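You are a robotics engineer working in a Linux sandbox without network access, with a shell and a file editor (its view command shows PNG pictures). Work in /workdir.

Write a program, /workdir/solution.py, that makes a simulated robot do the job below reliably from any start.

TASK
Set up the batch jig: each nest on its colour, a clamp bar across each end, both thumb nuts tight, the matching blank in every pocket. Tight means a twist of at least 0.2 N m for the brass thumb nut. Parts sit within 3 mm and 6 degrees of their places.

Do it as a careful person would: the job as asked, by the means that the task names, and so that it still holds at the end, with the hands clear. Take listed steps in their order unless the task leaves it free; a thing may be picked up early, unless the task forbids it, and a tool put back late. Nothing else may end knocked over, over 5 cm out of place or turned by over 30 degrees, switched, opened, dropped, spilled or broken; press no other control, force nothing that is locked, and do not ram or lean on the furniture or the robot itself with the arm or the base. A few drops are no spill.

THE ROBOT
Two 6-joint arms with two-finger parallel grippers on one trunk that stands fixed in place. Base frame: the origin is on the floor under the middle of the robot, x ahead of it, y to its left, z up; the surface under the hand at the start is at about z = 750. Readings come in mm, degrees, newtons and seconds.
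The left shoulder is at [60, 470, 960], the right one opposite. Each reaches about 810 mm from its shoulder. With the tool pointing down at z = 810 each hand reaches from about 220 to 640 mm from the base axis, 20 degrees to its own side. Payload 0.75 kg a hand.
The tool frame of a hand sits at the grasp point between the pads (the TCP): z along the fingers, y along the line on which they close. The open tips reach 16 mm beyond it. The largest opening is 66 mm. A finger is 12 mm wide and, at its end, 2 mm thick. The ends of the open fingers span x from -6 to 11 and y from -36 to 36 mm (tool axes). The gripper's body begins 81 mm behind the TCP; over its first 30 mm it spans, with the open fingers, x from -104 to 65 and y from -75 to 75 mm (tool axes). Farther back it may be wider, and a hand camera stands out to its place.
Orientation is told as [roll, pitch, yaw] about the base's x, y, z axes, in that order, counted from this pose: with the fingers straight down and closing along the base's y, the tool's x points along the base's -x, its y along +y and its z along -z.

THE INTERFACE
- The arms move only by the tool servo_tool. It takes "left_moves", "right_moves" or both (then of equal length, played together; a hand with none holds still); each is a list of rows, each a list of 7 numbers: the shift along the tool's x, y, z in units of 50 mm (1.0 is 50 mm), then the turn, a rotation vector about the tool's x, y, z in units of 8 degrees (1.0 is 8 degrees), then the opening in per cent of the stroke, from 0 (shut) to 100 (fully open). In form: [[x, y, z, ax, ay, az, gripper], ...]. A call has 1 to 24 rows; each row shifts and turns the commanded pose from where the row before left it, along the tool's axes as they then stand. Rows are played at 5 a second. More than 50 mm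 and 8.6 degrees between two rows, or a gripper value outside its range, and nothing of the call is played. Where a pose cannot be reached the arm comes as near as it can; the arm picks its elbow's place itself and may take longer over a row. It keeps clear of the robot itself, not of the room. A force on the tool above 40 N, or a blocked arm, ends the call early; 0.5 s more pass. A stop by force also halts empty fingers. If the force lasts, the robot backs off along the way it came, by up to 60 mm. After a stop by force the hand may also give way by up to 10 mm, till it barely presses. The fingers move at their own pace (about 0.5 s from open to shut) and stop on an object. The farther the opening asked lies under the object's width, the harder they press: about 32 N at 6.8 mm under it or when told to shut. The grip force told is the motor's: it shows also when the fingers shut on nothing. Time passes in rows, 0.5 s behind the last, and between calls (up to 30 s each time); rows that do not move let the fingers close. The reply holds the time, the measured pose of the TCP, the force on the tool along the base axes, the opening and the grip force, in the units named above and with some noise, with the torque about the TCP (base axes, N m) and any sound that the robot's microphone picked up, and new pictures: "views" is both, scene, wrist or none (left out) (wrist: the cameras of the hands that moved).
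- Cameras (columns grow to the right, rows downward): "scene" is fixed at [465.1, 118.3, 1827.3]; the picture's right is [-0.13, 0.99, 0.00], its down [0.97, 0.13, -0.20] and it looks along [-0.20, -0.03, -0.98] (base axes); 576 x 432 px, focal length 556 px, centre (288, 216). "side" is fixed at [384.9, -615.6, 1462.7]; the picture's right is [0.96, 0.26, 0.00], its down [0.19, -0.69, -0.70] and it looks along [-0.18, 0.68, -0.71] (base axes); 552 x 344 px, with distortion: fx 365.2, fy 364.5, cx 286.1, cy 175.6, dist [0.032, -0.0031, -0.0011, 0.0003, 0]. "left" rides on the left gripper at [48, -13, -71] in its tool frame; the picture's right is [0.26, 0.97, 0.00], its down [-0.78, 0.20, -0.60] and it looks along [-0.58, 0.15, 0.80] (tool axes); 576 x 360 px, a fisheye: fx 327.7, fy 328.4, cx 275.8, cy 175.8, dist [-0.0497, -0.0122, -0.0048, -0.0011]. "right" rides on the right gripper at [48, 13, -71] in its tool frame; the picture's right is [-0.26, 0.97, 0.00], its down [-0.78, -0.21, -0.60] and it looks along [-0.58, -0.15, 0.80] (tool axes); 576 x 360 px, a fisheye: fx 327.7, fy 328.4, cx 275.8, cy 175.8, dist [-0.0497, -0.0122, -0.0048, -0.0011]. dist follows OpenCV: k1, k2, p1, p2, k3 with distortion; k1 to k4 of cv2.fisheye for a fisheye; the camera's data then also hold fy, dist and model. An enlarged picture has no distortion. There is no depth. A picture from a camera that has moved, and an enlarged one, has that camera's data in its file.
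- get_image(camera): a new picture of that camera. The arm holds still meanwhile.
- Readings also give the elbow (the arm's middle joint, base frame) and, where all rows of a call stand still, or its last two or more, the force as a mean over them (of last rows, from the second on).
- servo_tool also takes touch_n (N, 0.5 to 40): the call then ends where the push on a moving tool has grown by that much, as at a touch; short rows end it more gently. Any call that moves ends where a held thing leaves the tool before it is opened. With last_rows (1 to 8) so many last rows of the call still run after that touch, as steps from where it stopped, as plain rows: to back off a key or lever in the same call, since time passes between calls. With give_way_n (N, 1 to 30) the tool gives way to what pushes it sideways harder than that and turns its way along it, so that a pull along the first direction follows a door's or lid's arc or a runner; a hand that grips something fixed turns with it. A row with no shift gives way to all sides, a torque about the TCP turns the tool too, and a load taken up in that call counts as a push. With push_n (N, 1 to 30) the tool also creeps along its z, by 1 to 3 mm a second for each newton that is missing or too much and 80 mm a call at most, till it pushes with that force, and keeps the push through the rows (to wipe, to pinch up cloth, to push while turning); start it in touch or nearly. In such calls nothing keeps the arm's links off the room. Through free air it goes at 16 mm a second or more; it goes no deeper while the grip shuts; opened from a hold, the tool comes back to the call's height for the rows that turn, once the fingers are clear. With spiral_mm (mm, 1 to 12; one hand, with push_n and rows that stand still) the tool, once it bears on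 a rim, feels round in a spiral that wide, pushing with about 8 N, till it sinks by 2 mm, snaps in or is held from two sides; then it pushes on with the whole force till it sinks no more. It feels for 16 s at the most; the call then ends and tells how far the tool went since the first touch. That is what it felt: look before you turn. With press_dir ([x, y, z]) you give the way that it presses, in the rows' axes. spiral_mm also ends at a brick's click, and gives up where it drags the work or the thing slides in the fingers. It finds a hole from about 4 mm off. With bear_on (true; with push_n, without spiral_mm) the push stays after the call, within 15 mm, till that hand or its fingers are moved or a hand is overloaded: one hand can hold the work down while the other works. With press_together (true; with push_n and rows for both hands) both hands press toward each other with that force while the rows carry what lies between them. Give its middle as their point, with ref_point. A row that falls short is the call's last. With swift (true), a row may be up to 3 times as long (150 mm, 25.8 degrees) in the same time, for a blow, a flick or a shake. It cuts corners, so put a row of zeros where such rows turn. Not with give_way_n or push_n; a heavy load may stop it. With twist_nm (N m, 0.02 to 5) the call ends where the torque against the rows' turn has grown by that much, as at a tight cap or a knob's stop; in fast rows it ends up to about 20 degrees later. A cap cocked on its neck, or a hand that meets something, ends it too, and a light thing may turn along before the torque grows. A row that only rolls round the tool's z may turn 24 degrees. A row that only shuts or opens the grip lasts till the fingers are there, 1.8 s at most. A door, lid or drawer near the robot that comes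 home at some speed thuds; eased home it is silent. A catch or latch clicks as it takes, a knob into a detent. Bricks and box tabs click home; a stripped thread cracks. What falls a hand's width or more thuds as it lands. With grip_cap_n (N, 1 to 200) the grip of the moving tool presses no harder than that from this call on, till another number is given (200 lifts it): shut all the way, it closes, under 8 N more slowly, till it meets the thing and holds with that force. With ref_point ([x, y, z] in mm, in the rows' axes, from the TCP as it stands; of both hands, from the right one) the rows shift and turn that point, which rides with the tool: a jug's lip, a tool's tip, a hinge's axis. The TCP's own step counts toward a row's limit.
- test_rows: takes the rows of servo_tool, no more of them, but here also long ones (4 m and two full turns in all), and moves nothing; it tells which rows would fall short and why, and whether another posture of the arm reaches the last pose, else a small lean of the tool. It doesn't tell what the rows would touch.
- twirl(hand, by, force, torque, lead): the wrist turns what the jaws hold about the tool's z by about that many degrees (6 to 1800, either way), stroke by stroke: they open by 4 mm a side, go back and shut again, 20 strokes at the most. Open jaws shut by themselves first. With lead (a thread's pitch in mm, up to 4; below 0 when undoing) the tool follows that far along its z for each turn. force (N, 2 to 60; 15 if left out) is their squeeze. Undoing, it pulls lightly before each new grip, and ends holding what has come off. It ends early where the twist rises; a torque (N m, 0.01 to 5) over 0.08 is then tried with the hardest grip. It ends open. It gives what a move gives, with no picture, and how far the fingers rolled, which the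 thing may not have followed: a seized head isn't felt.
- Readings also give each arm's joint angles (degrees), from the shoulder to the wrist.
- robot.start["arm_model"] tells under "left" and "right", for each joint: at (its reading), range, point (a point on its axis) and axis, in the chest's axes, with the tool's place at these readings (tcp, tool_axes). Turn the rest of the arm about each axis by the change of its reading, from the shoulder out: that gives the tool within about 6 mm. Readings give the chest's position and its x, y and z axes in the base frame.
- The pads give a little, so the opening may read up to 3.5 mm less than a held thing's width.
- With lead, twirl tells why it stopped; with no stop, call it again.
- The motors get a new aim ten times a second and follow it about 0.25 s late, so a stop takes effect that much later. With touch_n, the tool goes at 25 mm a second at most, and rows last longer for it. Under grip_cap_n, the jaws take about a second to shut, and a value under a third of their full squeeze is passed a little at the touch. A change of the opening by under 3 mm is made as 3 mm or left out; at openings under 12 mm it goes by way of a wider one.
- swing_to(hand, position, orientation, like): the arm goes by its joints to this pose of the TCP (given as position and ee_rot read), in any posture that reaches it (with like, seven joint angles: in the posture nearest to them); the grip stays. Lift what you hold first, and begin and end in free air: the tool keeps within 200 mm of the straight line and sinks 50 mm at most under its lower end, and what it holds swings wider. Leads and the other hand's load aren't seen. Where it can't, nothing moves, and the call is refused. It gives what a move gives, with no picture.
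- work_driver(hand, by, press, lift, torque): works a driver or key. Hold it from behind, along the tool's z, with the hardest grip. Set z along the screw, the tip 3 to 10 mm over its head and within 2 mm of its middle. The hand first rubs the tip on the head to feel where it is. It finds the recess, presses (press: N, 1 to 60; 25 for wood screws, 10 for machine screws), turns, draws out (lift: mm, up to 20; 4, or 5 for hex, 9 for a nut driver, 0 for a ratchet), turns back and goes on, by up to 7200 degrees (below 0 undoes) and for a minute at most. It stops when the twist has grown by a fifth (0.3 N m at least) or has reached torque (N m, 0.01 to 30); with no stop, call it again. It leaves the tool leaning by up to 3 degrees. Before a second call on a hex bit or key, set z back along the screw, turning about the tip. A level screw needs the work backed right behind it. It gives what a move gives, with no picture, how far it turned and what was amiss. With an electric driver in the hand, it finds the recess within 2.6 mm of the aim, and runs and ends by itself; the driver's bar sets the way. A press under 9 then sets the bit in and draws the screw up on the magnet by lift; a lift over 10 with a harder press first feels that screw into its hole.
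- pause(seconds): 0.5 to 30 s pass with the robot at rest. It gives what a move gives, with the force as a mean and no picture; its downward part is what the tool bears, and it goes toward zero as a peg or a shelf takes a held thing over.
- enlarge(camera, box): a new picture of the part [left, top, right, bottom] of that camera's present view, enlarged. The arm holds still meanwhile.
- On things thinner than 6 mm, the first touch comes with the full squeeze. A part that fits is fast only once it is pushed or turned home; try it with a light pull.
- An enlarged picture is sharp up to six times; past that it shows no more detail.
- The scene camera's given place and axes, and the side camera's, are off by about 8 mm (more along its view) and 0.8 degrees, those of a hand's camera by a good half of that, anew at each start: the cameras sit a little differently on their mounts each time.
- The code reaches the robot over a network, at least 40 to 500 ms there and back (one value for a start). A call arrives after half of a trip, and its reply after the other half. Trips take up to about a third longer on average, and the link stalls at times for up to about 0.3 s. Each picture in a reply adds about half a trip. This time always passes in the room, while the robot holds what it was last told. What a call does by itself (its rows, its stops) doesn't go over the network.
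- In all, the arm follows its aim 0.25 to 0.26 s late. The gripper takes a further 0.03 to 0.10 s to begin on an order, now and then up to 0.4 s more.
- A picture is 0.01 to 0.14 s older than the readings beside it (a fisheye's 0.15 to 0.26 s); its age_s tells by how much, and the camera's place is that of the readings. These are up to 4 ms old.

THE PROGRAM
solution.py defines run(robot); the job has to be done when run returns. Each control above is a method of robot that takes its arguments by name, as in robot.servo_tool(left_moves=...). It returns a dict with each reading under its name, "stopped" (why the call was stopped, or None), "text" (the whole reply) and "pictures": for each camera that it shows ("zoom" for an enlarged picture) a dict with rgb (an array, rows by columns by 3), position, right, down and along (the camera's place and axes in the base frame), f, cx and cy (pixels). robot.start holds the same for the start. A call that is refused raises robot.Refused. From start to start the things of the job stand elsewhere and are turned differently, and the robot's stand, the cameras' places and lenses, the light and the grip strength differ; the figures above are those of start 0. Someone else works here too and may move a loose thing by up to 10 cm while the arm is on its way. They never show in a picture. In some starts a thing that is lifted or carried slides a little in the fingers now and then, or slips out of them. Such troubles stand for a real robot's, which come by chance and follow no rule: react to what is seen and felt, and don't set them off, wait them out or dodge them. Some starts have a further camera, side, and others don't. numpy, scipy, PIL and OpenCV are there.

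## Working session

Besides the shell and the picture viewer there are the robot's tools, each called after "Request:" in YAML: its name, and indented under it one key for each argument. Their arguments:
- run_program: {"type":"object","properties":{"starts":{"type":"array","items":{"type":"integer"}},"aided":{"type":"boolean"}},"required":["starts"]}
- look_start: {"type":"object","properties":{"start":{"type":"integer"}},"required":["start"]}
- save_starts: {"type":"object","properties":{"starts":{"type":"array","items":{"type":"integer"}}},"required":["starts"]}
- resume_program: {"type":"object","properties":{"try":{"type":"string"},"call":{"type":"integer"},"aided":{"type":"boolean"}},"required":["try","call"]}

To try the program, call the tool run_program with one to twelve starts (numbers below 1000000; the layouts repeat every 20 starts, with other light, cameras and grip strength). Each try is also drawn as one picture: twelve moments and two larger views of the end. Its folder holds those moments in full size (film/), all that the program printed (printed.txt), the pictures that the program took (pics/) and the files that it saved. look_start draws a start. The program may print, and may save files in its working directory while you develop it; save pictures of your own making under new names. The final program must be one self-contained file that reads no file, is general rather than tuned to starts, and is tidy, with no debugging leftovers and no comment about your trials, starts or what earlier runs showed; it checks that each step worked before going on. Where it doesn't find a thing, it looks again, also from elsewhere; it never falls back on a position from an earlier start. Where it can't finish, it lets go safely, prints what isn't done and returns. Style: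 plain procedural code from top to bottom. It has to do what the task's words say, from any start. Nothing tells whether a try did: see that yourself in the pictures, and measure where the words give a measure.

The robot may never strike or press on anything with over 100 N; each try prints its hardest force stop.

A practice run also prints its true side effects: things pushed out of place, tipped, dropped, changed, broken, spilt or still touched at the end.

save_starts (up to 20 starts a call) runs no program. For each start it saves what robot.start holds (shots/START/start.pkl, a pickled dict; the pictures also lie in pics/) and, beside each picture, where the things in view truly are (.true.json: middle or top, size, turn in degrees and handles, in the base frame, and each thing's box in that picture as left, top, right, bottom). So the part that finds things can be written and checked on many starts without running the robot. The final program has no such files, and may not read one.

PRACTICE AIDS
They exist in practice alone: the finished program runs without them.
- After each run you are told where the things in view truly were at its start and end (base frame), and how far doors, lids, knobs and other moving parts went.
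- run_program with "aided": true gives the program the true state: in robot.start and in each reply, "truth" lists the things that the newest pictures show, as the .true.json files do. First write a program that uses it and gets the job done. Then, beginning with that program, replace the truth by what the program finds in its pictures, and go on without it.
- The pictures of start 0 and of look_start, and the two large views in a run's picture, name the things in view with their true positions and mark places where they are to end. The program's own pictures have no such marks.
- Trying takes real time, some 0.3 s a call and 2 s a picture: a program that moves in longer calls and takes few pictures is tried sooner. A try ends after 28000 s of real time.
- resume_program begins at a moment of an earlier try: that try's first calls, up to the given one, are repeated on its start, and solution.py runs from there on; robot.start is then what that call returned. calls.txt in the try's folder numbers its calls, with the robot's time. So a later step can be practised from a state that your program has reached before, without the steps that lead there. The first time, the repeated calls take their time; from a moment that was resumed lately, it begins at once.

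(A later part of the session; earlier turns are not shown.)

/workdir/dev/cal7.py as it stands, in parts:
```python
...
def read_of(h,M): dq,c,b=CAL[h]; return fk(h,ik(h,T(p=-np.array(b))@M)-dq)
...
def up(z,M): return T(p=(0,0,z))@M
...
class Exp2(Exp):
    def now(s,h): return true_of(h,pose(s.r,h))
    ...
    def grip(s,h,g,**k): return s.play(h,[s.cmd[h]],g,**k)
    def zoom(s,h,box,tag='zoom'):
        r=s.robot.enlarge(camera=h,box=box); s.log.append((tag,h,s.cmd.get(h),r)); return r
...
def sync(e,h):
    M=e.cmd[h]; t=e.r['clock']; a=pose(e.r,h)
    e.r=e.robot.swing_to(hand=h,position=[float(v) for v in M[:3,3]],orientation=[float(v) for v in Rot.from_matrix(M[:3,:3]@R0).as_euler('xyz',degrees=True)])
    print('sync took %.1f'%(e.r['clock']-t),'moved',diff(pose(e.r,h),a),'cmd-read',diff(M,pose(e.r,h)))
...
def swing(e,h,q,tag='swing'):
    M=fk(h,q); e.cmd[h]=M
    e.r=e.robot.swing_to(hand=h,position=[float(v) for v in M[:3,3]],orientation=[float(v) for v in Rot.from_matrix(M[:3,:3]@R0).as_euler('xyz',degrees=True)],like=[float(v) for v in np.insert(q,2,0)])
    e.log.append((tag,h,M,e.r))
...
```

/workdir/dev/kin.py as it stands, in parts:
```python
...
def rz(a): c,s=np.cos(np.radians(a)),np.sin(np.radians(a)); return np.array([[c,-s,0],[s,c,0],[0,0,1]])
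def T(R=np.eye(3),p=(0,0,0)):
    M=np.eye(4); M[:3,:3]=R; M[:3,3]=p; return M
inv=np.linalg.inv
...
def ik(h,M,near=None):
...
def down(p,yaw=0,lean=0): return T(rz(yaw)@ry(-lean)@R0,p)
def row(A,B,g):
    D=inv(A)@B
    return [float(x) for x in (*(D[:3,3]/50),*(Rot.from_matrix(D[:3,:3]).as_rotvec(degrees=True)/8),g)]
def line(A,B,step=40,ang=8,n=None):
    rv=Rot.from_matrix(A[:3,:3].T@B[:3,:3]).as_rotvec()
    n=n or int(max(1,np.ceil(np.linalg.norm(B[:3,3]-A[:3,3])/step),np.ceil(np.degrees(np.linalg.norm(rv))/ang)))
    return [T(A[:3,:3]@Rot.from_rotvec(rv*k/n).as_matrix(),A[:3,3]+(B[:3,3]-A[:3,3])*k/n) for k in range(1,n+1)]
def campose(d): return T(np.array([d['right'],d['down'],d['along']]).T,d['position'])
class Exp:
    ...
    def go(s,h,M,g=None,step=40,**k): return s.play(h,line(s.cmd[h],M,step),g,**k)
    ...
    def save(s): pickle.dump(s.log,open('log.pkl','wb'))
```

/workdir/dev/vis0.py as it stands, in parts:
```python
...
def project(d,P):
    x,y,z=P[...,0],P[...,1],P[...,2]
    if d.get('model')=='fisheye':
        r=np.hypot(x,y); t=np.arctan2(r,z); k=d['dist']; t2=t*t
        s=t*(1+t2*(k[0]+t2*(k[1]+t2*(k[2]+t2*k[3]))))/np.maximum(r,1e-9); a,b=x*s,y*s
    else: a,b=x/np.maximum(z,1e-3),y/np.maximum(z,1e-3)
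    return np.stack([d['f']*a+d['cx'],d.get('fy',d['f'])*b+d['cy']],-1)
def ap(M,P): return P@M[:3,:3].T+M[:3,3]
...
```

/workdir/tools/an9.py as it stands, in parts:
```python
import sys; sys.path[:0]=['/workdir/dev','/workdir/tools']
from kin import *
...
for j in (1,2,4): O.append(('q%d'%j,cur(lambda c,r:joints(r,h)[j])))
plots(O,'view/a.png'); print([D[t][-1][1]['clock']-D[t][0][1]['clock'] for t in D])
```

Request:
resume_program:
  try: "runs/016_start7"
  call: 310
  aided: true

```text
start 7: the program ran to its end; ended at 463 s after 57 calls; force stops 0; side effects: jig nut0 is still touched; picture: runs/017_start7/film.png
truly, at the start (base frame, mm): jig plate middle [440.0, 40.0, 771.0], turned -90.0 degrees; red nest middle [419.0, 315.0, 755.0], turned 4.0 degrees; brass seal middle [391.0, -125.0, 762.0], turned 21.0 degrees; brass seal middle [513.0, -435.0, 762.0], turned -25.0 degrees; brass seal middle [452.0, -219.0, 762.0], turned -88.0 degrees; blue nest middle [387.0, 390.0, 755.0], turned 5.0 degrees; aluminium cube middle [421.0, -405.0, 762.0], turned -172.0 degrees; aluminium cube middle [309.0, -355.0, 762.0], turned 6.0 degrees; aluminium cube middle [377.0, -213.0, 762.0], turned 43.0 degrees; green nest middle [423.0, 217.0, 755.0], turned 1.0 degrees; copper hexagon middle [314.0, -164.0, 762.0], turned -22.0 degrees; copper hexagon middle [327.0, -63.0, 762.0], turned -151.0 degrees; copper hexagon middle [367.0, -408.0, 762.0], turned 76.0 degrees; clamp bar middle [461.0, -286.0, 755.0], turned -9.0 degrees; clamp bar middle [460.0, -349.0, 755.0], turned 18.0 degrees; brass thumb nut middle [314.0, -258.0, 760.0], turned -172.0 degrees
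truly, at the end (base frame, mm): jig plate middle [440.0, 40.0, 771.0], turned -90.0 degrees; red nest middle [395.0, 40.0, 769.0], turned -90.0 degrees; brass seal middle [396.0, -7.0, 778.0], turned 44.0 degrees; brass seal middle [513.0, -435.0, 762.0], turned -25.0 degrees; brass seal middle [452.0, -219.0, 762.0], turned -88.0 degrees; blue nest middle [439.0, 39.0, 769.0], turned -90.0 degrees; aluminium cube middle [421.0, -405.0, 762.0], turned -172.0 degrees; aluminium cube middle [309.0, -355.0, 762.0], turned 6.0 degrees; aluminium cube middle [439.0, -8.0, 776.0], turned 90.0 degrees; green nest middle [485.0, 39.0, 769.0], turned -90.0 degrees; copper hexagon middle [314.0, -164.0, 762.0], turned -22.0 degrees; copper hexagon middle [485.0, -8.0, 776.0], turned -150.0 degrees; copper hexagon middle [367.0, -408.0, 762.0], turned 76.0 degrees; clamp bar middle [440.0, -44.0, 779.0], turned -1.0 degrees; clamp bar middle [460.0, -349.0, 755.0], turned 18.0 degrees; brass thumb nut middle [440.0, -44.0, 794.0], turned -176.0 degrees
 F [-0.7, -1.0, 0.1] gap 24.9 29.1
    [-0.04, 0.0, 0.04] -120.7 0.53 [438.97 -45.6  806.85] 24.9 -105.0 ([440.0, 40.0, 771.0], -90.0) []
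    [0.09, -0.06, 0.1] -100.7 0.53 [439.07 -45.6  806.75] 24.9 -125.0 ([440.0, 40.0, 771.0], -90.0) []
    [-0.24, 0.13, 0.05] -96.8 0.63 [439.17 -45.4  806.75] 24.9 -129.0 ([440.0, 40.0, 771.0], -90.0) []
    [0.17, -0.09, 0.06] -92.8 0.63 [439.06 -45.6  806.75] 24.9 -133.0 ([440.0, 40.0, 771.0], -90.0) []
    [0.11, -0.07, 0.04] -88.5 0.33 [438.97 -45.6  806.76] 24.9 -137.0 ([440.0, 40.0, 771.0], -90.0) []
    [-0.22, 0.12, 0.05] -84.8 0.63 [439.16 -45.4  806.65] 24.9 -141.0 ([440.0, 40.0, 771.0], -90.0) []
    [0.12, -0.13, 0.08] -80.7 0.53 [439.07 -45.61 806.66] 24.9 -145.0 ([440.0, 40.0, 771.0], -90.0) []
    [-0.22, 0.14, 0.06] -77.1 0.93 [439.17 -45.41 806.66] 24.9 -149.0 ([440.0, 40.0, 771.0], -90.0) []
    [-0.24, 0.17, 0.06] -73.0 0.83 [439.17 -45.41 806.66] 24.9 -153.0 ([440.0, 40.0, 771.0], -90.0) []
    [-0.15, 0.15, 0.16] -68.8 0.63 [439.26 -45.41 806.55] 24.9 -157.0 ([440.0, 40.0, 771.0], -90.0) []
    [0.13, -0.1, 0.17] -65.1 0.93 [439.06 -45.6  806.64] 24.9 -161.0 ([440.0, 40.0, 771.0], -90.0) []
    [-0.1, 0.16, 0.24] -61.3 1.13 [439.26 -45.4  806.54] 24.9 -164.0 ([440.0, 40.0, 771.0], -90.0) []
    [-0.09, 0.07, 0.3] -57.1 0.93 [439.27 -45.4  806.55] 24.9 -168.0 ([440.0, 40.0, 771.0], -90.0) []
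    [0.11, -0.07, 0.27] -52.9 0.73 [439.17 -46.41 806.58] 25.2 -169.0 ([440.0, 40.0, 771.0], -90.0) []
    [-0.11, 0.02, 0.22] -48.8 0.63 [439.26 -46.   806.35] 24.9 -169.0 ([440.0, 40.0, 771.0], -90.0) []
    [-0.09, 0.04, 0.17] -44.8 0.63 [439.16 -45.8  805.94] 24.9 -169.0 ([440.0, 40.0, 771.0], -90.0) []
    [-0.01, 0.02, 0.2] -41.0 0.83 [438.96 -46.5  806.07] 24.3 -169.0 ([440.0, 40.0, 771.0], -90.0) []
    [-0.01, 0.05, 0.33] -37.2 1.03 [438.97 -46.5  806.07] 24.3 -169.0 ([440.0, 40.0, 771.0], -90.0) []
    [-0.1, 0.02, 0.37] -33.5 1.33 [439.06 -46.3  805.96] 24.3 -171.0 ([440.0, 40.0, 771.0], -90.0) []
    [-0.04, 0.01, 0.38] -29.4 1.23 [438.86 -46.7  805.97] 24.3 -174.0 ([440.0, 40.0, 771.0], -90.0) []
    [0.03, 0.04, 0.35] -25.4 1.23 [438.76 -47.   805.98] 24.6 -175.0 ([440.0, 40.0, 771.0], -90.0) []
    [0.07, -0.01, 0.37] -21.1 0.93 [438.47 -47.51 805.71] 24.6 -176.0 ([440.0, 40.0, 771.0], -90.0) []
    [-0.02, -0.04, 0.09] -16.9 0.73 [437.77 -48.42 806.04] 24.6 -176.0 ([440.0, 40.0, 771.0], -90.0) []
    [0.05, 0.1, 0.22] -13.0 0.83 [437.38 -48.72 805.97] 24.3 -176.0 ([440.0, 40.0, 771.0], -90.0) []
```

```bash
cd /workdir && cat > dev/e15.py <<'EOF'
def run(robot):
    e=Exp2(robot); h='right'
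    e.go('left',down([250,500,1050]))
    S=robot.start['pictures']['scene']
    for tag,R in (('xz',np.array([[0,0,1],[1,0,0],[0,1,0.]])),('yz',np.array([[0,0,1],[0,-1,0],[1,0,0.]])),('yz2',np.array([[0,0,1],[0,1,0],[-1,0,0.]]))):
        M=T(rz(60)@R,[520,0,880]); q=ik(h,read_of(h,M)); print(q)
        e.go(h,up(100,e.cmd[h])); 
        try: swing(e,h,q)
        except robot.Refused as x: print(x); continue
        for g in (100,40):
            e.grip(h,g); c=ap(inv(campose(S)),(M@T(p=(0,0,-70)))[:3,3]); u,v=project(S,c)
            e.zoom('scene',[int(u-100),int(v-75),int(u+100),int(v+75)],tag); e.log[-1][3]['M']=e.now(h)
    e.save()
EOF
sed -n '/^def project/,/^def ap/p' dev/vis0.py > /tmp/p.py; cat dev/kin.py /tmp/p.py dev/cal7.py dev/e15.py > solution.py
```

```text
(no output)
```

Request:
run_program:
  starts: [7]
  aided: true

```text
start 7: the program ran to its end; ended at 28 s after 19 calls; force stops 0; side effects: none; picture: runs/018_start7/film.png
truly, at the start (base frame, mm): jig plate middle [440.0, 40.0, 771.0], turned -90.0 degrees; red nest middle [419.0, 315.0, 755.0], turned 4.0 degrees; brass seal middle [391.0, -125.0, 762.0], turned 21.0 degrees; brass seal middle [513.0, -435.0, 762.0], turned -25.0 degrees; brass seal middle [452.0, -219.0, 762.0], turned -88.0 degrees; blue nest middle [387.0, 390.0, 755.0], turned 5.0 degrees; aluminium cube middle [421.0, -405.0, 762.0], turned -172.0 degrees; aluminium cube middle [309.0, -355.0, 762.0], turned 6.0 degrees; aluminium cube middle [377.0, -213.0, 762.0], turned 43.0 degrees; green nest middle [423.0, 217.0, 755.0], turned 1.0 degrees; copper hexagon middle [314.0, -164.0, 762.0], turned -22.0 degrees; copper hexagon middle [327.0, -63.0, 762.0], turned -151.0 degrees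; copper hexagon middle [367.0, -408.0, 762.0], turned 76.0 degrees; clamp bar middle [461.0, -286.0, 755.0], turned -9.0 degrees; clamp bar middle [460.0, -349.0, 755.0], turned 18.0 degrees; brass thumb nut middle [314.0, -258.0, 760.0], turned -172.0 degrees
truly, at the end (base frame, mm): jig plate middle [440.0, 40.0, 771.0], turned -90.0 degrees; red nest middle [419.0, 315.0, 755.0], turned 4.0 degrees; brass seal middle [391.0, -125.0, 762.0], turned 21.0 degrees; brass seal middle [513.0, -435.0, 762.0], turned -25.0 degrees; brass seal middle [452.0, -219.0, 762.0], turned -88.0 degrees; blue nest middle [387.0, 390.0, 755.0], turned 5.0 degrees; aluminium cube middle [421.0, -405.0, 762.0], turned -172.0 degrees; aluminium cube middle [309.0, -355.0, 762.0], turned 6.0 degrees; aluminium cube middle [377.0, -213.0, 762.0], turned 43.0 degrees; green nest middle [423.0, 217.0, 755.0], turned 1.0 degrees; copper hexagon middle [314.0, -164.0, 762.0], turned -22.0 degrees; copper hexagon middle [327.0, -63.0, 762.0], turned -151.0 degrees; copper hexagon middle [367.0, -408.0, 762.0], turned 76.0 degrees; clamp bar middle [461.0, -286.0, 755.0], turned -9.0 degrees; clamp bar middle [460.0, -349.0, 755.0], turned 18.0 degrees; brass thumb nut middle [314.0, -258.0, 760.0], turned -172.0 degrees
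[ 39.7  49.7  89.6 156.1  50.7 -74.1]
[ 39.7  49.7  89.6 156.1  50.7  15.9]
[  39.7   49.7   89.6  156.1   50.7 -164.1]
```

```bash
cd /workdir && cat > tools/an10.py <<'EOF'
import sys; sys.path[:0]=['/workdir/dev','/workdir/tools']
from vis0 import *
L=[(t,r) for t,_,_,r in pickle.load(open('runs/018_start7/log.pkl','rb')) if t in('xz','yz','yz2')]
O=[]
for t,r in L[:4]:
    d=r['pictures']['zoom']; s=2.5
    A,Z=np.meshgrid(np.arange(-150,130,1/s),np.arange(-220,40,1/s)); P=np.stack([A,0*A,Z] if t=='xz' else [0*A,A,Z],-1)
    q=project(d,ap(inv(campose(d))@r['M'],P)).astype(np.float32)
    im=cv2.remap(d['rgb'],q[...,0],q[...,1],cv2.INTER_CUBIC); im=np.ascontiguousarray((255*(im/255.)**.6).astype(np.uint8))
    for a in range(-140,130,20): x=int((a+150)*s); cv2.line(im,(x,0),(x,999),(0,255,0) if a else (255,0,0),1); cv2.putText(im,str(a),(x+2,12),0,.4,(255,255,0))
    for z in range(-200,40,20): y=int((z+220)*s); cv2.line(im,(0,y),(999,y),(0,255,0) if z else (255,0,0),1); cv2.putText(im,str(z),(2,y-2),0,.4,(255,255,0))
    O.append(im); print(ap(inv(r['M']),np.array(d['position'])))
cv2.imwrite('view/a.png',np.vstack([np.hstack(O[:2]),np.hstack(O[2:])])[...,::-1])
EOF
python3 tools/an10.py
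```

```text
[-156.19015661  951.82933314  -71.04122051]
[-156.09276725  952.89763094  -74.30723786]
[954.95370529 158.46355773 -83.6999979 ]
[954.8248292  156.80122526 -81.32899041]
```

View /workdir/view/a.png

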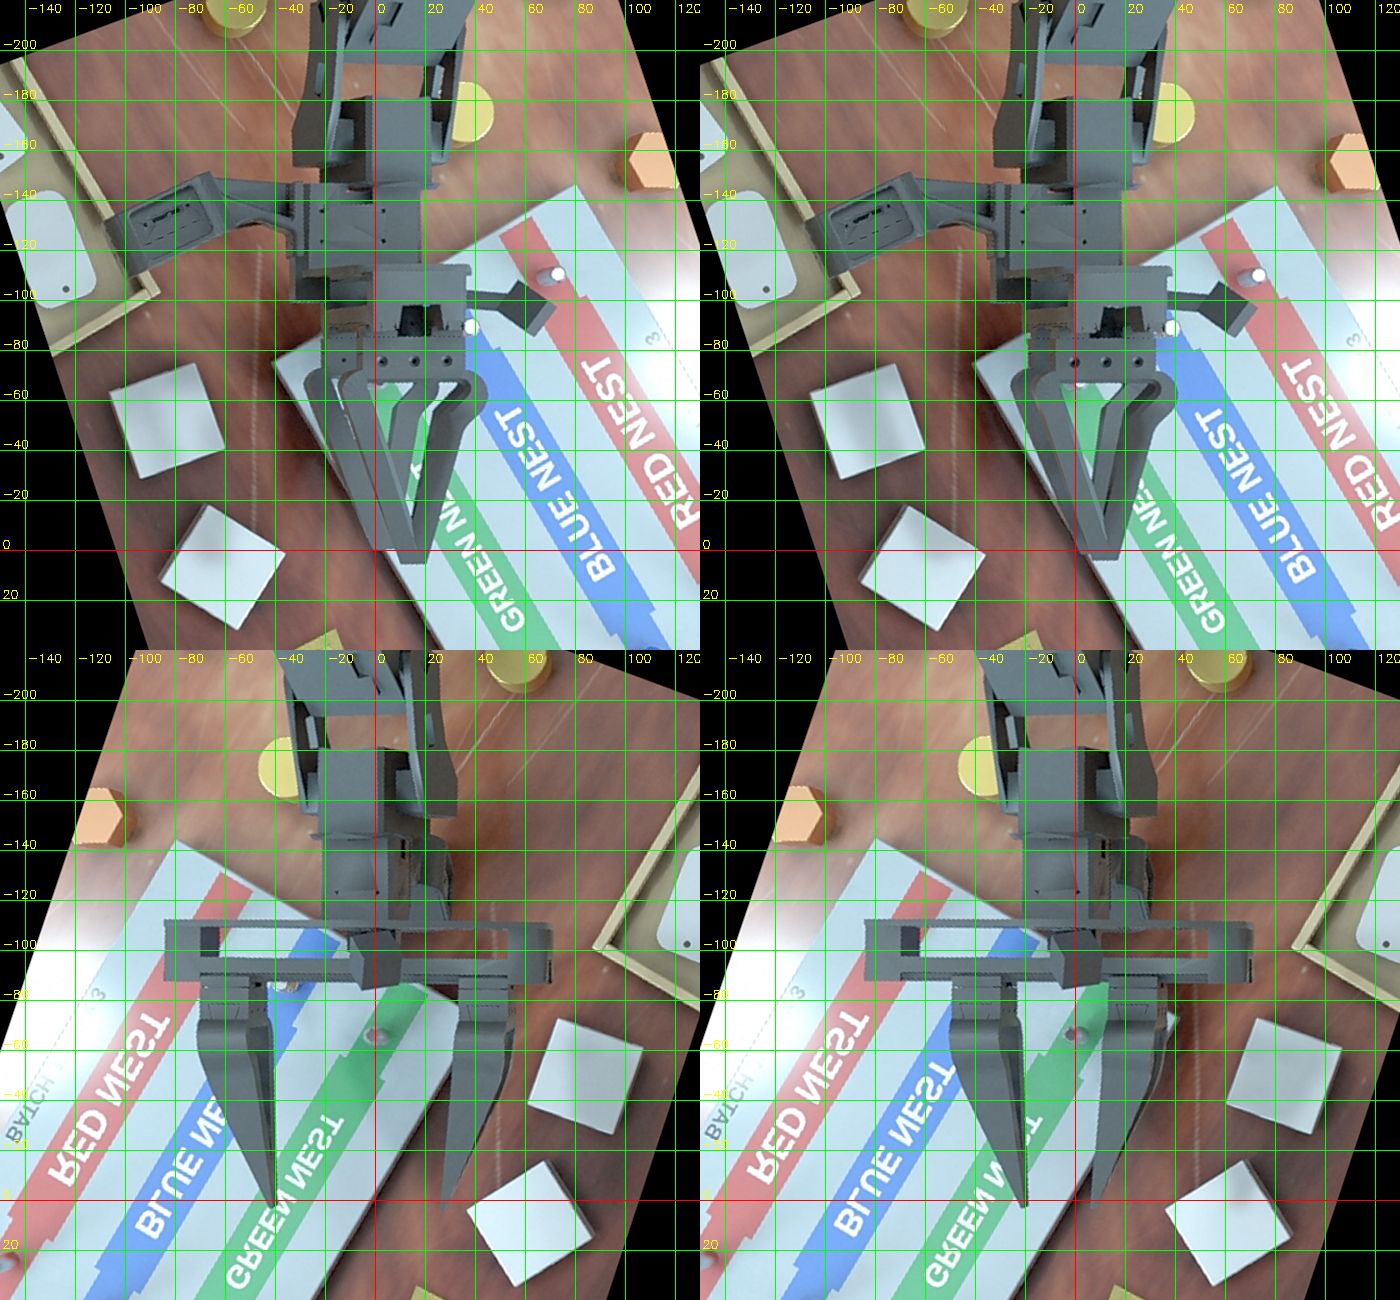

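```bash
cd /workdir && cat runs/018_start7/calls.txt | tr '\n' ';'; echo; for f in runs/018_start7/pics/000_scene.json $(ls runs/018_start7/pics/*zoom.json | head -1) runs/018_start7/pics/000_left.json; do cat $f; echo; done; python3 - <<'EOF'
import pickle,numpy as np
for i in range(20):
    s=pickle.load(open(f'/workdir/shots/{i}/start.pkl','rb'))
    print(i,[(k,v['rgb'].shape[:2],round(v['f']),v.get('model')) for k,v in s['pictures'].items()])
print([k for k in s])
EOF
cat > solution.py <<'EOF'
import sys,os
sys.path.insert(0,'/workdir/dev')
from kin import *
def run(robot):
    print(os.getcwd(),os.cpu_count())
    e=Exp(robot); h='right'
    e.go('left',down([250,500,1050]))
    for yaw in (0,90,-90):
      for y in (-300,0):
        M=down([330,y,770],yaw); e.go(h,down([330,y,850],yaw))
        Ms=[M]+[down([330-10*k,y,770],yaw) for k in range(1,22)]
        rows=[row(a,b,100) for a,b in zip([e.cmd[h]]+Ms,Ms)]
        print(yaw,y,robot.test_rows(right_moves=rows)['text'][:330])
EOF
```

```text
1 3.5 s servo_tool;2 4.9 s servo_tool;3 9.0 s swing_to;4 10.0 s servo_tool;5 10.3 s enlarge;6 11.7 s servo_tool;7 12.1 s enlarge;8 13.6 s servo_tool;9 15.7 s swing_to;10 16.9 s servo_tool;11 17.3 s enlarge;12 18.8 s servo_tool;13 19.3 s enlarge;14 20.8 s servo_tool;15 24.2 s swing_to;16 25.5 s servo_tool;17 25.7 s enlarge;18 27.2 s servo_tool;19 27.6 s enlarge;
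{"position": [631.1, -135.5, 1823.4], "right": [0.2082, 0.9781, 0.0], "down": [0.9373, -0.1995, -0.2858], "along": [-0.2795, 0.0595, -0.9583], "f": 556.0, "cx": 288.0, "cy": 216.0, "age_s": 0.103}
{"position": [631.1, -135.5, 1823.4], "right": [0.2082, 0.9781, 0.0], "down": [0.9373, -0.1995, -0.2858], "along": [-0.2795, 0.0595, -0.9583], "f": 1601.3, "cx": 216.0, "cy": 20.2, "age_s": 0.105}
{"position": [306.0, -18.6, 1029.7], "right": [-0.2485, 0.9684, 0.0234], "down": [0.7855, 0.1873, 0.5898], "along": [0.5667, 0.1649, -0.8073], "f": 327.7, "cx": 275.8, "cy": 175.8, "fy": 328.4, "dist": [-0.0497, -0.0122, -0.0048, -0.0011], "model": "fisheye", "age_s": 0.248}
0 [('scene', (432, 576), 556, None), ('right', (360, 576), 328, 'fisheye'), ('left', (360, 576), 328, 'fisheye'), ('side', (344, 552), 365, 'radial')]
1 [('scene', (432, 576), 591, None), ('right', (360, 576), 328, 'fisheye'), ('left', (360, 576), 328, 'fisheye'), ('side', (344, 552), 466, 'radial')]
2 [('scene', (432, 576), 564, None), ('right', (360, 576), 328, 'fisheye'), ('left', (360, 576), 328, 'fisheye'), ('side', (344, 552), 472, 'radial')]
3 [('scene', (432, 576), 594, None), ('right', (360, 576), 328, 'fisheye'), ('left', (360, 576), 328, 'fisheye'), ('side', (344, 552), 392, 'radial')]
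4 [('scene', (432, 576), 573, None), ('right', (360, 576), 328, 'fisheye'), ('left', (360, 576), 328, 'fisheye'), ('side', (344, 552), 390, 'radial')]
5 [('scene', (432, 576), 563, None), ('right', (360, 576), 328, 'fisheye'), ('left', (360, 576), 328, 'fisheye'), ('side', (344, 552), 442, 'radial')]
6 [('scene', (432, 576), 594, None), ('right', (360, 576), 328, 'fisheye'), ('left', (360, 576), 328, 'fisheye'), ('side', (344, 552), 338, 'radial')]
7 [('scene', (432, 576), 556, None), ('right', (360, 576), 328, 'fisheye'), ('left', (360, 576), 328, 'fisheye'), ('side', (344, 552), 361, 'radial')]
8 [('scene', (432, 576), 500, None), ('right', (360, 576), 328, 'fisheye'), ('left', (360, 576), 328, 'fisheye'), ('side', (344, 552), 472, 'radial')]
9 [('scene', (432, 576), 470, None), ('right', (360, 576), 328, 'fisheye'), ('left', (360, 576), 328, 'fisheye'), ('side', (344, 552), 342, 'radial')]
10 [('scene', (432, 576), 511, None), ('right', (360, 576), 328, 'fisheye'), ('left', (360, 576), 328, 'fisheye'), ('side', (344, 552), 358, 'radial')]
11 [('scene', (432, 576), 572, None), ('right', (360, 576), 328, 'fisheye'), ('left', (360, 576), 328, 'fisheye'), ('side', (344, 552), 370, 'radial')]
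12 [('scene', (432, 576), 594, None), ('right', (360, 576), 328, 'fisheye'), ('left', (360, 576), 328, 'fisheye'), ('side', (344, 552), 342, 'radial')]
13 [('scene', (432, 576), 421, None), ('right', (360, 576), 328, 'fisheye'), ('left', (360, 576), 328, 'fisheye'), ('side', (344, 552), 472, 'radial')]
14 [('scene', (432, 576), 571, None), ('right', (360, 576), 328, 'fisheye'), ('left', (360, 576), 328, 'fisheye'), ('side', (344, 552), 472, 'radial')]
15 [('scene', (432, 576), 529, None), ('right', (360, 576), 328, 'fisheye'), ('left', (360, 576), 328, 'fisheye'), ('side', (344, 552), 472, 'radial')]
16 [('scene', (432, 576), 567, None), ('right', (360, 576), 328, 'fisheye'), ('left', (360, 576), 328, 'fisheye'), ('side', (344, 552), 472, 'radial')]
17 [('scene', (432, 576), 594, None), ('right', (360, 576), 328, 'fisheye'), ('left', (360, 576), 328, 'fisheye'), ('side', (344, 552), 472, 'radial')]
18 [('scene', (432, 576), 506, None), ('right', (360, 576), 328, 'fisheye'), ('left', (360, 576), 328, 'fisheye'), ('side', (344, 552), 335, 'radial')]
19 [('scene', (432, 576), 555, None), ('right', (360, 576), 328, 'fisheye'), ('left', (360, 576), 328, 'fisheye'), ('side', (344, 552), 307, 'radial')]
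['stopped', 'text', 'clock', 'left_position', 'left_ee_rot', 'left_wrist_force', 'left_moment', 'left_finger_gap', 'left_grip_force', 'left_joint angles', 'left_elbow', 'right_position', 'right_ee_rot', 'right_wrist_force', 'right_moment', 'right_finger_gap', 'right_grip_force', 'right_joint angles', 'right_elbow', 'chest position', 'chest axes', 'pictures', 'arm_model']
```

Request:
run_program:
  starts: [12]
  aided: true

```text
start 12: the program ran to its end; ended at 19 s after 13 calls; force stops 0; side effects: none; picture: runs/019_start12/film.png
truly, at the start (base frame, mm): jig plate middle [313.0, 148.0, 771.0], turned -88.0 degrees; red nest middle [320.0, 375.0, 755.0], turned -2.0 degrees; brass seal middle [206.0, -155.0, 762.0], turned -154.0 degrees; brass seal middle [392.0, -138.0, 762.0], turned -176.0 degrees; brass seal middle [227.0, -257.0, 762.0], turned 129.0 degrees; blue nest middle [320.0, 447.0, 755.0], turned 4.0 degrees; aluminium cube middle [391.0, -22.0, 762.0], turned -9.0 degrees; aluminium cube middle [345.0, -36.0, 762.0], turned 109.0 degrees; aluminium cube middle [224.0, -50.0, 762.0], turned -29.0 degrees; green nest middle [320.0, 312.0, 755.0], turned 0.0 degrees; copper hexagon middle [299.0, -76.0, 762.0], turned -84.0 degrees; copper hexagon middle [292.0, -7.0, 762.0], turned -66.0 degrees; copper hexagon middle [378.0, -87.0, 762.0], turned 149.0 degrees; clamp bar middle [358.0, -184.0, 755.0], turned 3.0 degrees; clamp bar middle [355.0, -249.0, 755.0], turned 150.0 degrees; brass thumb nut middle [293.0, -127.0, 760.0], turned 175.0 degrees
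truly, at the end (base frame, mm): jig plate middle [313.0, 148.0, 771.0], turned -88.0 degrees; red nest middle [320.0, 375.0, 755.0], turned -2.0 degrees; brass seal middle [206.0, -155.0, 762.0], turned -154.0 degrees; brass seal middle [392.0, -138.0, 762.0], turned -176.0 degrees; brass seal middle [227.0, -257.0, 762.0], turned 129.0 degrees; blue nest middle [320.0, 447.0, 755.0], turned 4.0 degrees; aluminium cube middle [391.0, -22.0, 762.0], turned -9.0 degrees; aluminium cube middle [345.0, -36.0, 762.0], turned 109.0 degrees; aluminium cube middle [224.0, -50.0, 762.0], turned -29.0 degrees; green nest middle [320.0, 312.0, 755.0], turned 0.0 degrees; copper hexagon middle [299.0, -76.0, 762.0], turned -84.0 degrees; copper hexagon middle [292.0, -7.0, 762.0], turned -66.0 degrees; copper hexagon middle [378.0, -87.0, 762.0], turned 149.0 degrees; clamp bar middle [358.0, -184.0, 755.0], turned 3.0 degrees; clamp bar middle [355.0, -249.0, 755.0], turned 150.0 degrees; brass thumb nut middle [293.0, -127.0, 760.0], turned 175.0 degrees
/workdir/runs/019_start12 2
0 -300 right hand would fall short: row 15, 16, 17, 18, 19, 20, 21, 22 (row 15: the arm would meet the robot's body; short by 12.0 mm and 0.0 degrees; no clear posture reaches the last pose from here)
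0 0 right hand would fall short: row 15, 16, 17, 18, 19, 20, 21, 22 (row 15: the arm would meet the robot's body; short by 11.0 mm and 0.0 degrees; no clear posture reaches the last pose from here)
90 -300 right hand would fall short: row 11, 12, 13, 14, 15, 16, 17, 18, 19, 20, 21, 22 (row 11: the arm would meet the robot's body; short by 5.0 mm and 0.0 degrees; no clear posture reaches the last pose from here)
90 0 right hand would fall short: row 11, 12, 13, 14, 15, 16, 17, 18, 19, 20, 21, 22 (row 11: the arm would meet the robot's body; short by 5.0 mm and 0.0 degrees; no clear posture reaches the last pose from here)
-90 -300 right hand would fall short: row 11, 12, 13, 14, 15, 16, 17, 18, 19, 20, 21, 22 (row 11: the arm would meet the robot's body; short by 5.0 mm and 0.0 degrees; no clear posture reaches the last pose from here)
-90 0 right hand would fall short: row 11, 12, 13, 14, 15, 16, 17, 18, 19, 20, 21, 22 (row 11: the arm would meet the robot's body; short by 5.0 mm and 0.0 degrees; no clear posture reaches the last pose from here)
```

```bash
cd /workdir; ls; ls dev tools runs; cat dev/kin.py; cat dev/cal7.py
```

```text
dev
pics
runs
shots
solution.py
start0
tools
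view
dev:
__pycache__
cal7.py
e1.py
e10.py
e11.py
e12.py
e13.py
e14.py
e15.py
e2.py
e3.py
e4.py
e5.py
e6.py
e7.py
e8.py
e9.py
kin.py
vis0.py

runs:
002_start0
003_start0
004_start0
005_start11
005_start4
005_start7
006_start20
007_start20
008_start7
009_start7
010_start7
011_start7
012_start7
013_start7
014_start7
015_start7
016_start7
017_start7
018_start7
019_start12

tools:
an1.py
an10.py
an2.py
an3.py
an4.py
an5.py
an6.py
an7.py
an8.py
an9.py
common.py
layouts.py
meas.py
mont.py
plot.py
sheet.py
import numpy as np, time, pickle, cv2
from scipy.spatial.transform import Rotation as Rot
R0=np.diag([-1.,1,-1])
def rx(a): c,s=np.cos(np.radians(a)),np.sin(np.radians(a)); return np.array([[1,0,0],[0,c,-s],[0,s,c]])
def ry(a): c,s=np.cos(np.radians(a)),np.sin(np.radians(a)); return np.array([[c,0,s],[0,1,0],[-s,0,c]])
def rz(a): c,s=np.cos(np.radians(a)),np.sin(np.radians(a)); return np.array([[c,-s,0],[s,c,0],[0,0,1]])
def T(R=np.eye(3),p=(0,0,0)):
    M=np.eye(4); M[:3,:3]=R; M[:3,3]=p; return M
inv=np.linalg.inv
SG={'left':-1,'right':1}
L1=np.hypot(300,59.55); A1=np.degrees(np.arctan2(59.55,300)); L2=300.; L3=199.6
CT=ry(90)
def fk(h,q):
    s=SG[h]; Z=rz(s*q[0])
    p=np.array([60,-470*s,960.])+Z@ry(q[1]+A1)@[0,0,L1]
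    F=Z@ry(q[1]+q[2]-90); p=p+F@[L2,0,0]
    W=F@rx(s*q[3])@ry(q[4])@rx(s*q[5])
    return T(W@CT,p+W@[L3,0,0])
def ik(h,M,near=None):
    s=SG[h]; w=M[:3,3]-L3*M[:3,2]-[60,-470*s,960.]
    q0=s*np.degrees(np.arctan2(w[1],w[0])); r=np.hypot(w[0],w[1]); d=np.linalg.norm(w)
    c=(d*d-L1*L1-L2*L2)/(2*L1*L2)
    if abs(c)>1: return None
    e=np.arccos(c); a=np.arctan2(r,w[2])-np.arctan2(L2*np.sin(e),L1+L2*np.cos(e))
    q1=np.degrees(a)-A1; q2=np.degrees(e)+A1
    W=(rz(s*q0)@ry(q1+q2-90)).T@M[:3,:3]@CT.T
    q4=np.degrees(np.arccos(np.clip(W[0,0],-1,1))); q3=s*np.degrees(np.arctan2(W[1,0],-W[2,0])); q5=s*np.degrees(np.arctan2(W[0,1],W[0,2]))
    return np.array([q0,q1,q2,q3,q4,q5])
def pose(r,h):
    return T(Rot.from_euler('xyz',r[h+'_ee_rot'],degrees=True).as_matrix()@R0,r[h+'_position'])
def joints(r,h): return np.array(r[h+'_joint angles'])[[0,1,3,4,5,6]]
def down(p,yaw=0,lean=0): return T(rz(yaw)@ry(-lean)@R0,p)
def row(A,B,g):
    D=inv(A)@B
    return [float(x) for x in (*(D[:3,3]/50),*(Rot.from_matrix(D[:3,:3]).as_rotvec(degrees=True)/8),g)]
def line(A,B,step=40,ang=8,n=None):
    rv=Rot.from_matrix(A[:3,:3].T@B[:3,:3]).as_rotvec()
    n=n or int(max(1,np.ceil(np.linalg.norm(B[:3,3]-A[:3,3])/step),np.ceil(np.degrees(np.linalg.norm(rv))/ang)))
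    return [T(A[:3,:3]@Rot.from_rotvec(rv*k/n).as_matrix(),A[:3,3]+(B[:3,3]-A[:3,3])*k/n) for k in range(1,n+1)]
def campose(d): return T(np.array([d['right'],d['down'],d['along']]).T,d['position'])
class Exp:
    def __init__(s,robot):
        s.robot=robot; s.r=robot.start; s.cmd={h:pose(s.r,h) for h in SG}; s.log=[('start',None,None,robot.start)]; s.g={h:100 for h in SG}
    def play(s,h,Ms,g=None,tag='',**k):
        if g is not None: s.g[h]=g
        rows=[]
        for M in Ms: rows.append(row(s.cmd[h],M,s.g[h])); s.cmd[h]=M
        k.setdefault('views','none')
        while len(rows)>24:
            s.robot.servo_tool(**{h+'_moves':rows[:24]},views='none'); rows=rows[24:]
        s.r=s.robot.servo_tool(**{h+'_moves':rows},**k); s.log.append((tag,h,s.cmd[h],s.r))
        if s.r['stopped']: print('STOP',tag,s.r['stopped'][:s.r['stopped'].find('; the commanded')])
        return s.r
    def go(s,h,M,g=None,step=40,**k): return s.play(h,line(s.cmd[h],M,step),g,**k)
    def pic(s,h,tag='pic'):
        r=s.robot.get_image(camera=h); s.log.append((tag,h,s.cmd.get(h),r)); return r
    def pause(s,h,t,tag='pause'):
        s.r=s.robot.pause(seconds=t); s.log.append((tag,h,s.cmd[h],s.r)); return s.r
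    def save(s): pickle.dump(s.log,open('log.pkl','wb'))
CAL={'left':([-1.41,-0.38,0.19,4.72,0.96,-1.64],[-3.03,2.46,0.69,-0.54,0.46,1.65],[3.51,3.96,-1.0]),
     'right':([0.21,0.41,-0.06,-1.68,1.91,0.31],[-2.23,4.43,0,0.1,-0.11,0.34],[5.41,0.41,2.3])}
def true_of(h,M): dq,c,b=CAL[h]; return T(p=b)@fk(h,ik(h,M)+dq)
def read_of(h,M): dq,c,b=CAL[h]; return fk(h,ik(h,T(p=-np.array(b))@M)-dq)
def diff(A,B): return np.r_[A[:3,3]-B[:3,3],Rot.from_matrix(A[:3,:3]@B[:3,:3].T).as_rotvec(degrees=True)]
def up(z,M): return T(p=(0,0,z))@M
def detour(h,C,lift,f): return fk(h,ik(h,up(lift*f,C))+np.array([1.,0,-1.5,1,1.2,1])*min(1,1.5*f))
class Exp2(Exp):
    def now(s,h): return true_of(h,pose(s.r,h))
    def tgo(s,h,M,g=None,**k): return s.go(h,read_of(h,M),g,**k)
    def settle(s,h,M,n=2,lift=30):
        want=read_of(h,M); C=want
        for i in range(n):
            s.play(h,line(s.cmd[h],detour(h,C,lift,1))+[detour(h,C,lift,f) for f in (1,.3,0,0)])
            d=diff(want,pose(s.r,h))
            C=T(Rot.from_rotvec(d[3:],degrees=True).as_matrix()@C[:3,:3],C[:3,3]+d[:3])
        return d
    def shift(s,h,v,n=None,step=5,g=None,hold=0,**k):
        M=T(p=v)@s.cmd[h]; return s.play(h,line(s.cmd[h],M,step,n=n)+[M]*hold,g,**k)
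    def grip(s,h,g,**k): return s.play(h,[s.cmd[h]],g,**k)
    def zoom(s,h,box,tag='zoom'):
        r=s.robot.enlarge(camera=h,box=box); s.log.append((tag,h,s.cmd.get(h),r)); return r
    def say(s,h,tag):
        M=s.now(h); print(tag,'t%.1f'%s.r['clock'],M[:3,3],'cmd-read',diff(s.cmd[h],pose(s.r,h))[:3],'F',s.r[h+'_wrist_force'],'gap',s.r[h+'_finger_gap'],s.r[h+'_grip_force'])
def truth(r,name): return [(t['centre'],t['yaw'],t['tilt']) for t in r.get('truth',[]) if name in t['name']] if isinstance(r.get('truth'),list) else r.get('truth')
np.set_printoptions(precision=1,suppress=True,linewidth=200)
def sync(e,h):
    M=e.cmd[h]; t=e.r['clock']; a=pose(e.r,h)
    e.r=e.robot.swing_to(hand=h,position=[float(v) for v in M[:3,3]],orientation=[float(v) for v in Rot.from_matrix(M[:3,:3]@R0).as_euler('xyz',degrees=True)])
    print('sync took %.1f'%(e.r['clock']-t),'moved',diff(pose(e.r,h),a),'cmd-read',diff(M,pose(e.r,h)))
def touch(e,h,d,n=4,step=2):
    z0=e.cmd[h][2,3]
    e.shift(h,(0,0,-d),step=step,touch_n=n)
    if e.r['stopped']: e.cmd[h]=e.cmd[h].copy(); e.cmd[h][2,3]=pose(e.r,h)[2,3]
    return bool(e.r['stopped'])
def near(r,name,p):
    L=truth(r,name); return min(L,key=lambda t:np.hypot(t[0][0]-p[0],t[0][1]-p[1])) if L else None
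def pick(e,h,name,p,yaw,lean,tip,g0=100):
    G=down([p[0],p[1],750+tip],yaw,lean)@T(p=(0,0,-16))
    e.tgo(h,up(90,G),g=g0); e.settle(h,up(35,G),2); e.pic(h,'hover '+name)
    d=diff(G,e.now(h))[:3]
    if tip<3: e.shift(h,(d[0],d[1],d[2]+8),step=10); touch(e,h,20)
    else: e.shift(h,d,step=10,hold=2)
    e.say(h,'down'); e.pic(h,'down '+name); e.grip(h,0); e.say(h,'grip'); e.pic(h,'grip '+name)
    e.shift(h,(0,0,80),step=20,hold=2); r=e.pic(h,'held '+name); e.zoom(h,[150,0,400,250]); print(near(r,name,p)); sync(e,h)
def align(e,h,name,p,z,yaw,lean,sym,n=3):
    M=down([p[0],p[1],z+14],yaw,lean)
    e.tgo(h,up(35,M),step=30); e.settle(h,M,1)
    for i in range(n):
        r=e.pic(h,'over '+name); t=near(r,name,e.now(h)[:2,3]); A=e.now(h)
        if t is None: print('no truth'); return
        dy=(yaw-t[1]+sym/2)%sym-sym/2 if sym else 0; d=np.array([p[0],p[1],z])-t[0]
        print('  align',t,d,dy)
        if i==n-1 or (np.abs(d[:2]).max()<.6 and abs(dy)<.6): break
        C=T(rz(dy)@e.cmd[h][:3,:3],e.cmd[h][:3,3]+d)
        e.play(h,line(e.cmd[h],detour(h,C,30,1))+[detour(h,C,30,f) for f in (1,.3,0,0)])
def leave(e,h,name,g):
    e.grip(h,g); r=e.pic(h,'open '+name); print('released',near(r,name,e.now(h)[:2,3]))
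    e.shift(h,(0,0,80),step=15,hold=1); r=e.pic(h,'left '+name); print('left',near(r,name,e.now(h)[:2,3])); sync(e,h)

def txt(r): 
    t=r['text']; return [l for l in t.split('\n') if not l.startswith(('left_','right_','chest','clock')) and 'allow a turn' not in l]
def restart(e):
    for h in SG: e.cmd[h]=pose(e.r,h)
def swing(e,h,q,tag='swing'):
    M=fk(h,q); e.cmd[h]=M
    e.r=e.robot.swing_to(hand=h,position=[float(v) for v in M[:3,3]],orientation=[float(v) for v in Rot.from_matrix(M[:3,:3]@R0).as_euler('xyz',degrees=True)],like=[float(v) for v in np.insert(q,2,0)])
    e.log.append((tag,h,M,e.r))
DET=np.array([1.2,-3.5,-2,1.2,5,1.2])
def approach(e,h,M,lead=None,n=3):
    want=ik(h,read_of(h,M)); lead=np.array([-.3,-.4,0,-.2,0,-.2]) if lead is None else lead
    for i in range(n):
        swing(e,h,want+lead+DET); swing(e,h,want+lead)
        d=diff(M,e.now(h)); lead=lead+(want-ik(h,pose(e.r,h)))*(1 if i==0 else .6)
        if np.hypot(*d[:2])<.5 and abs(d[2])<1: break
    print('approach',i,d)
    return lead
def down_by(e,h,d): swing(e,h,ik(h,up(-d,e.cmd[h])))
```

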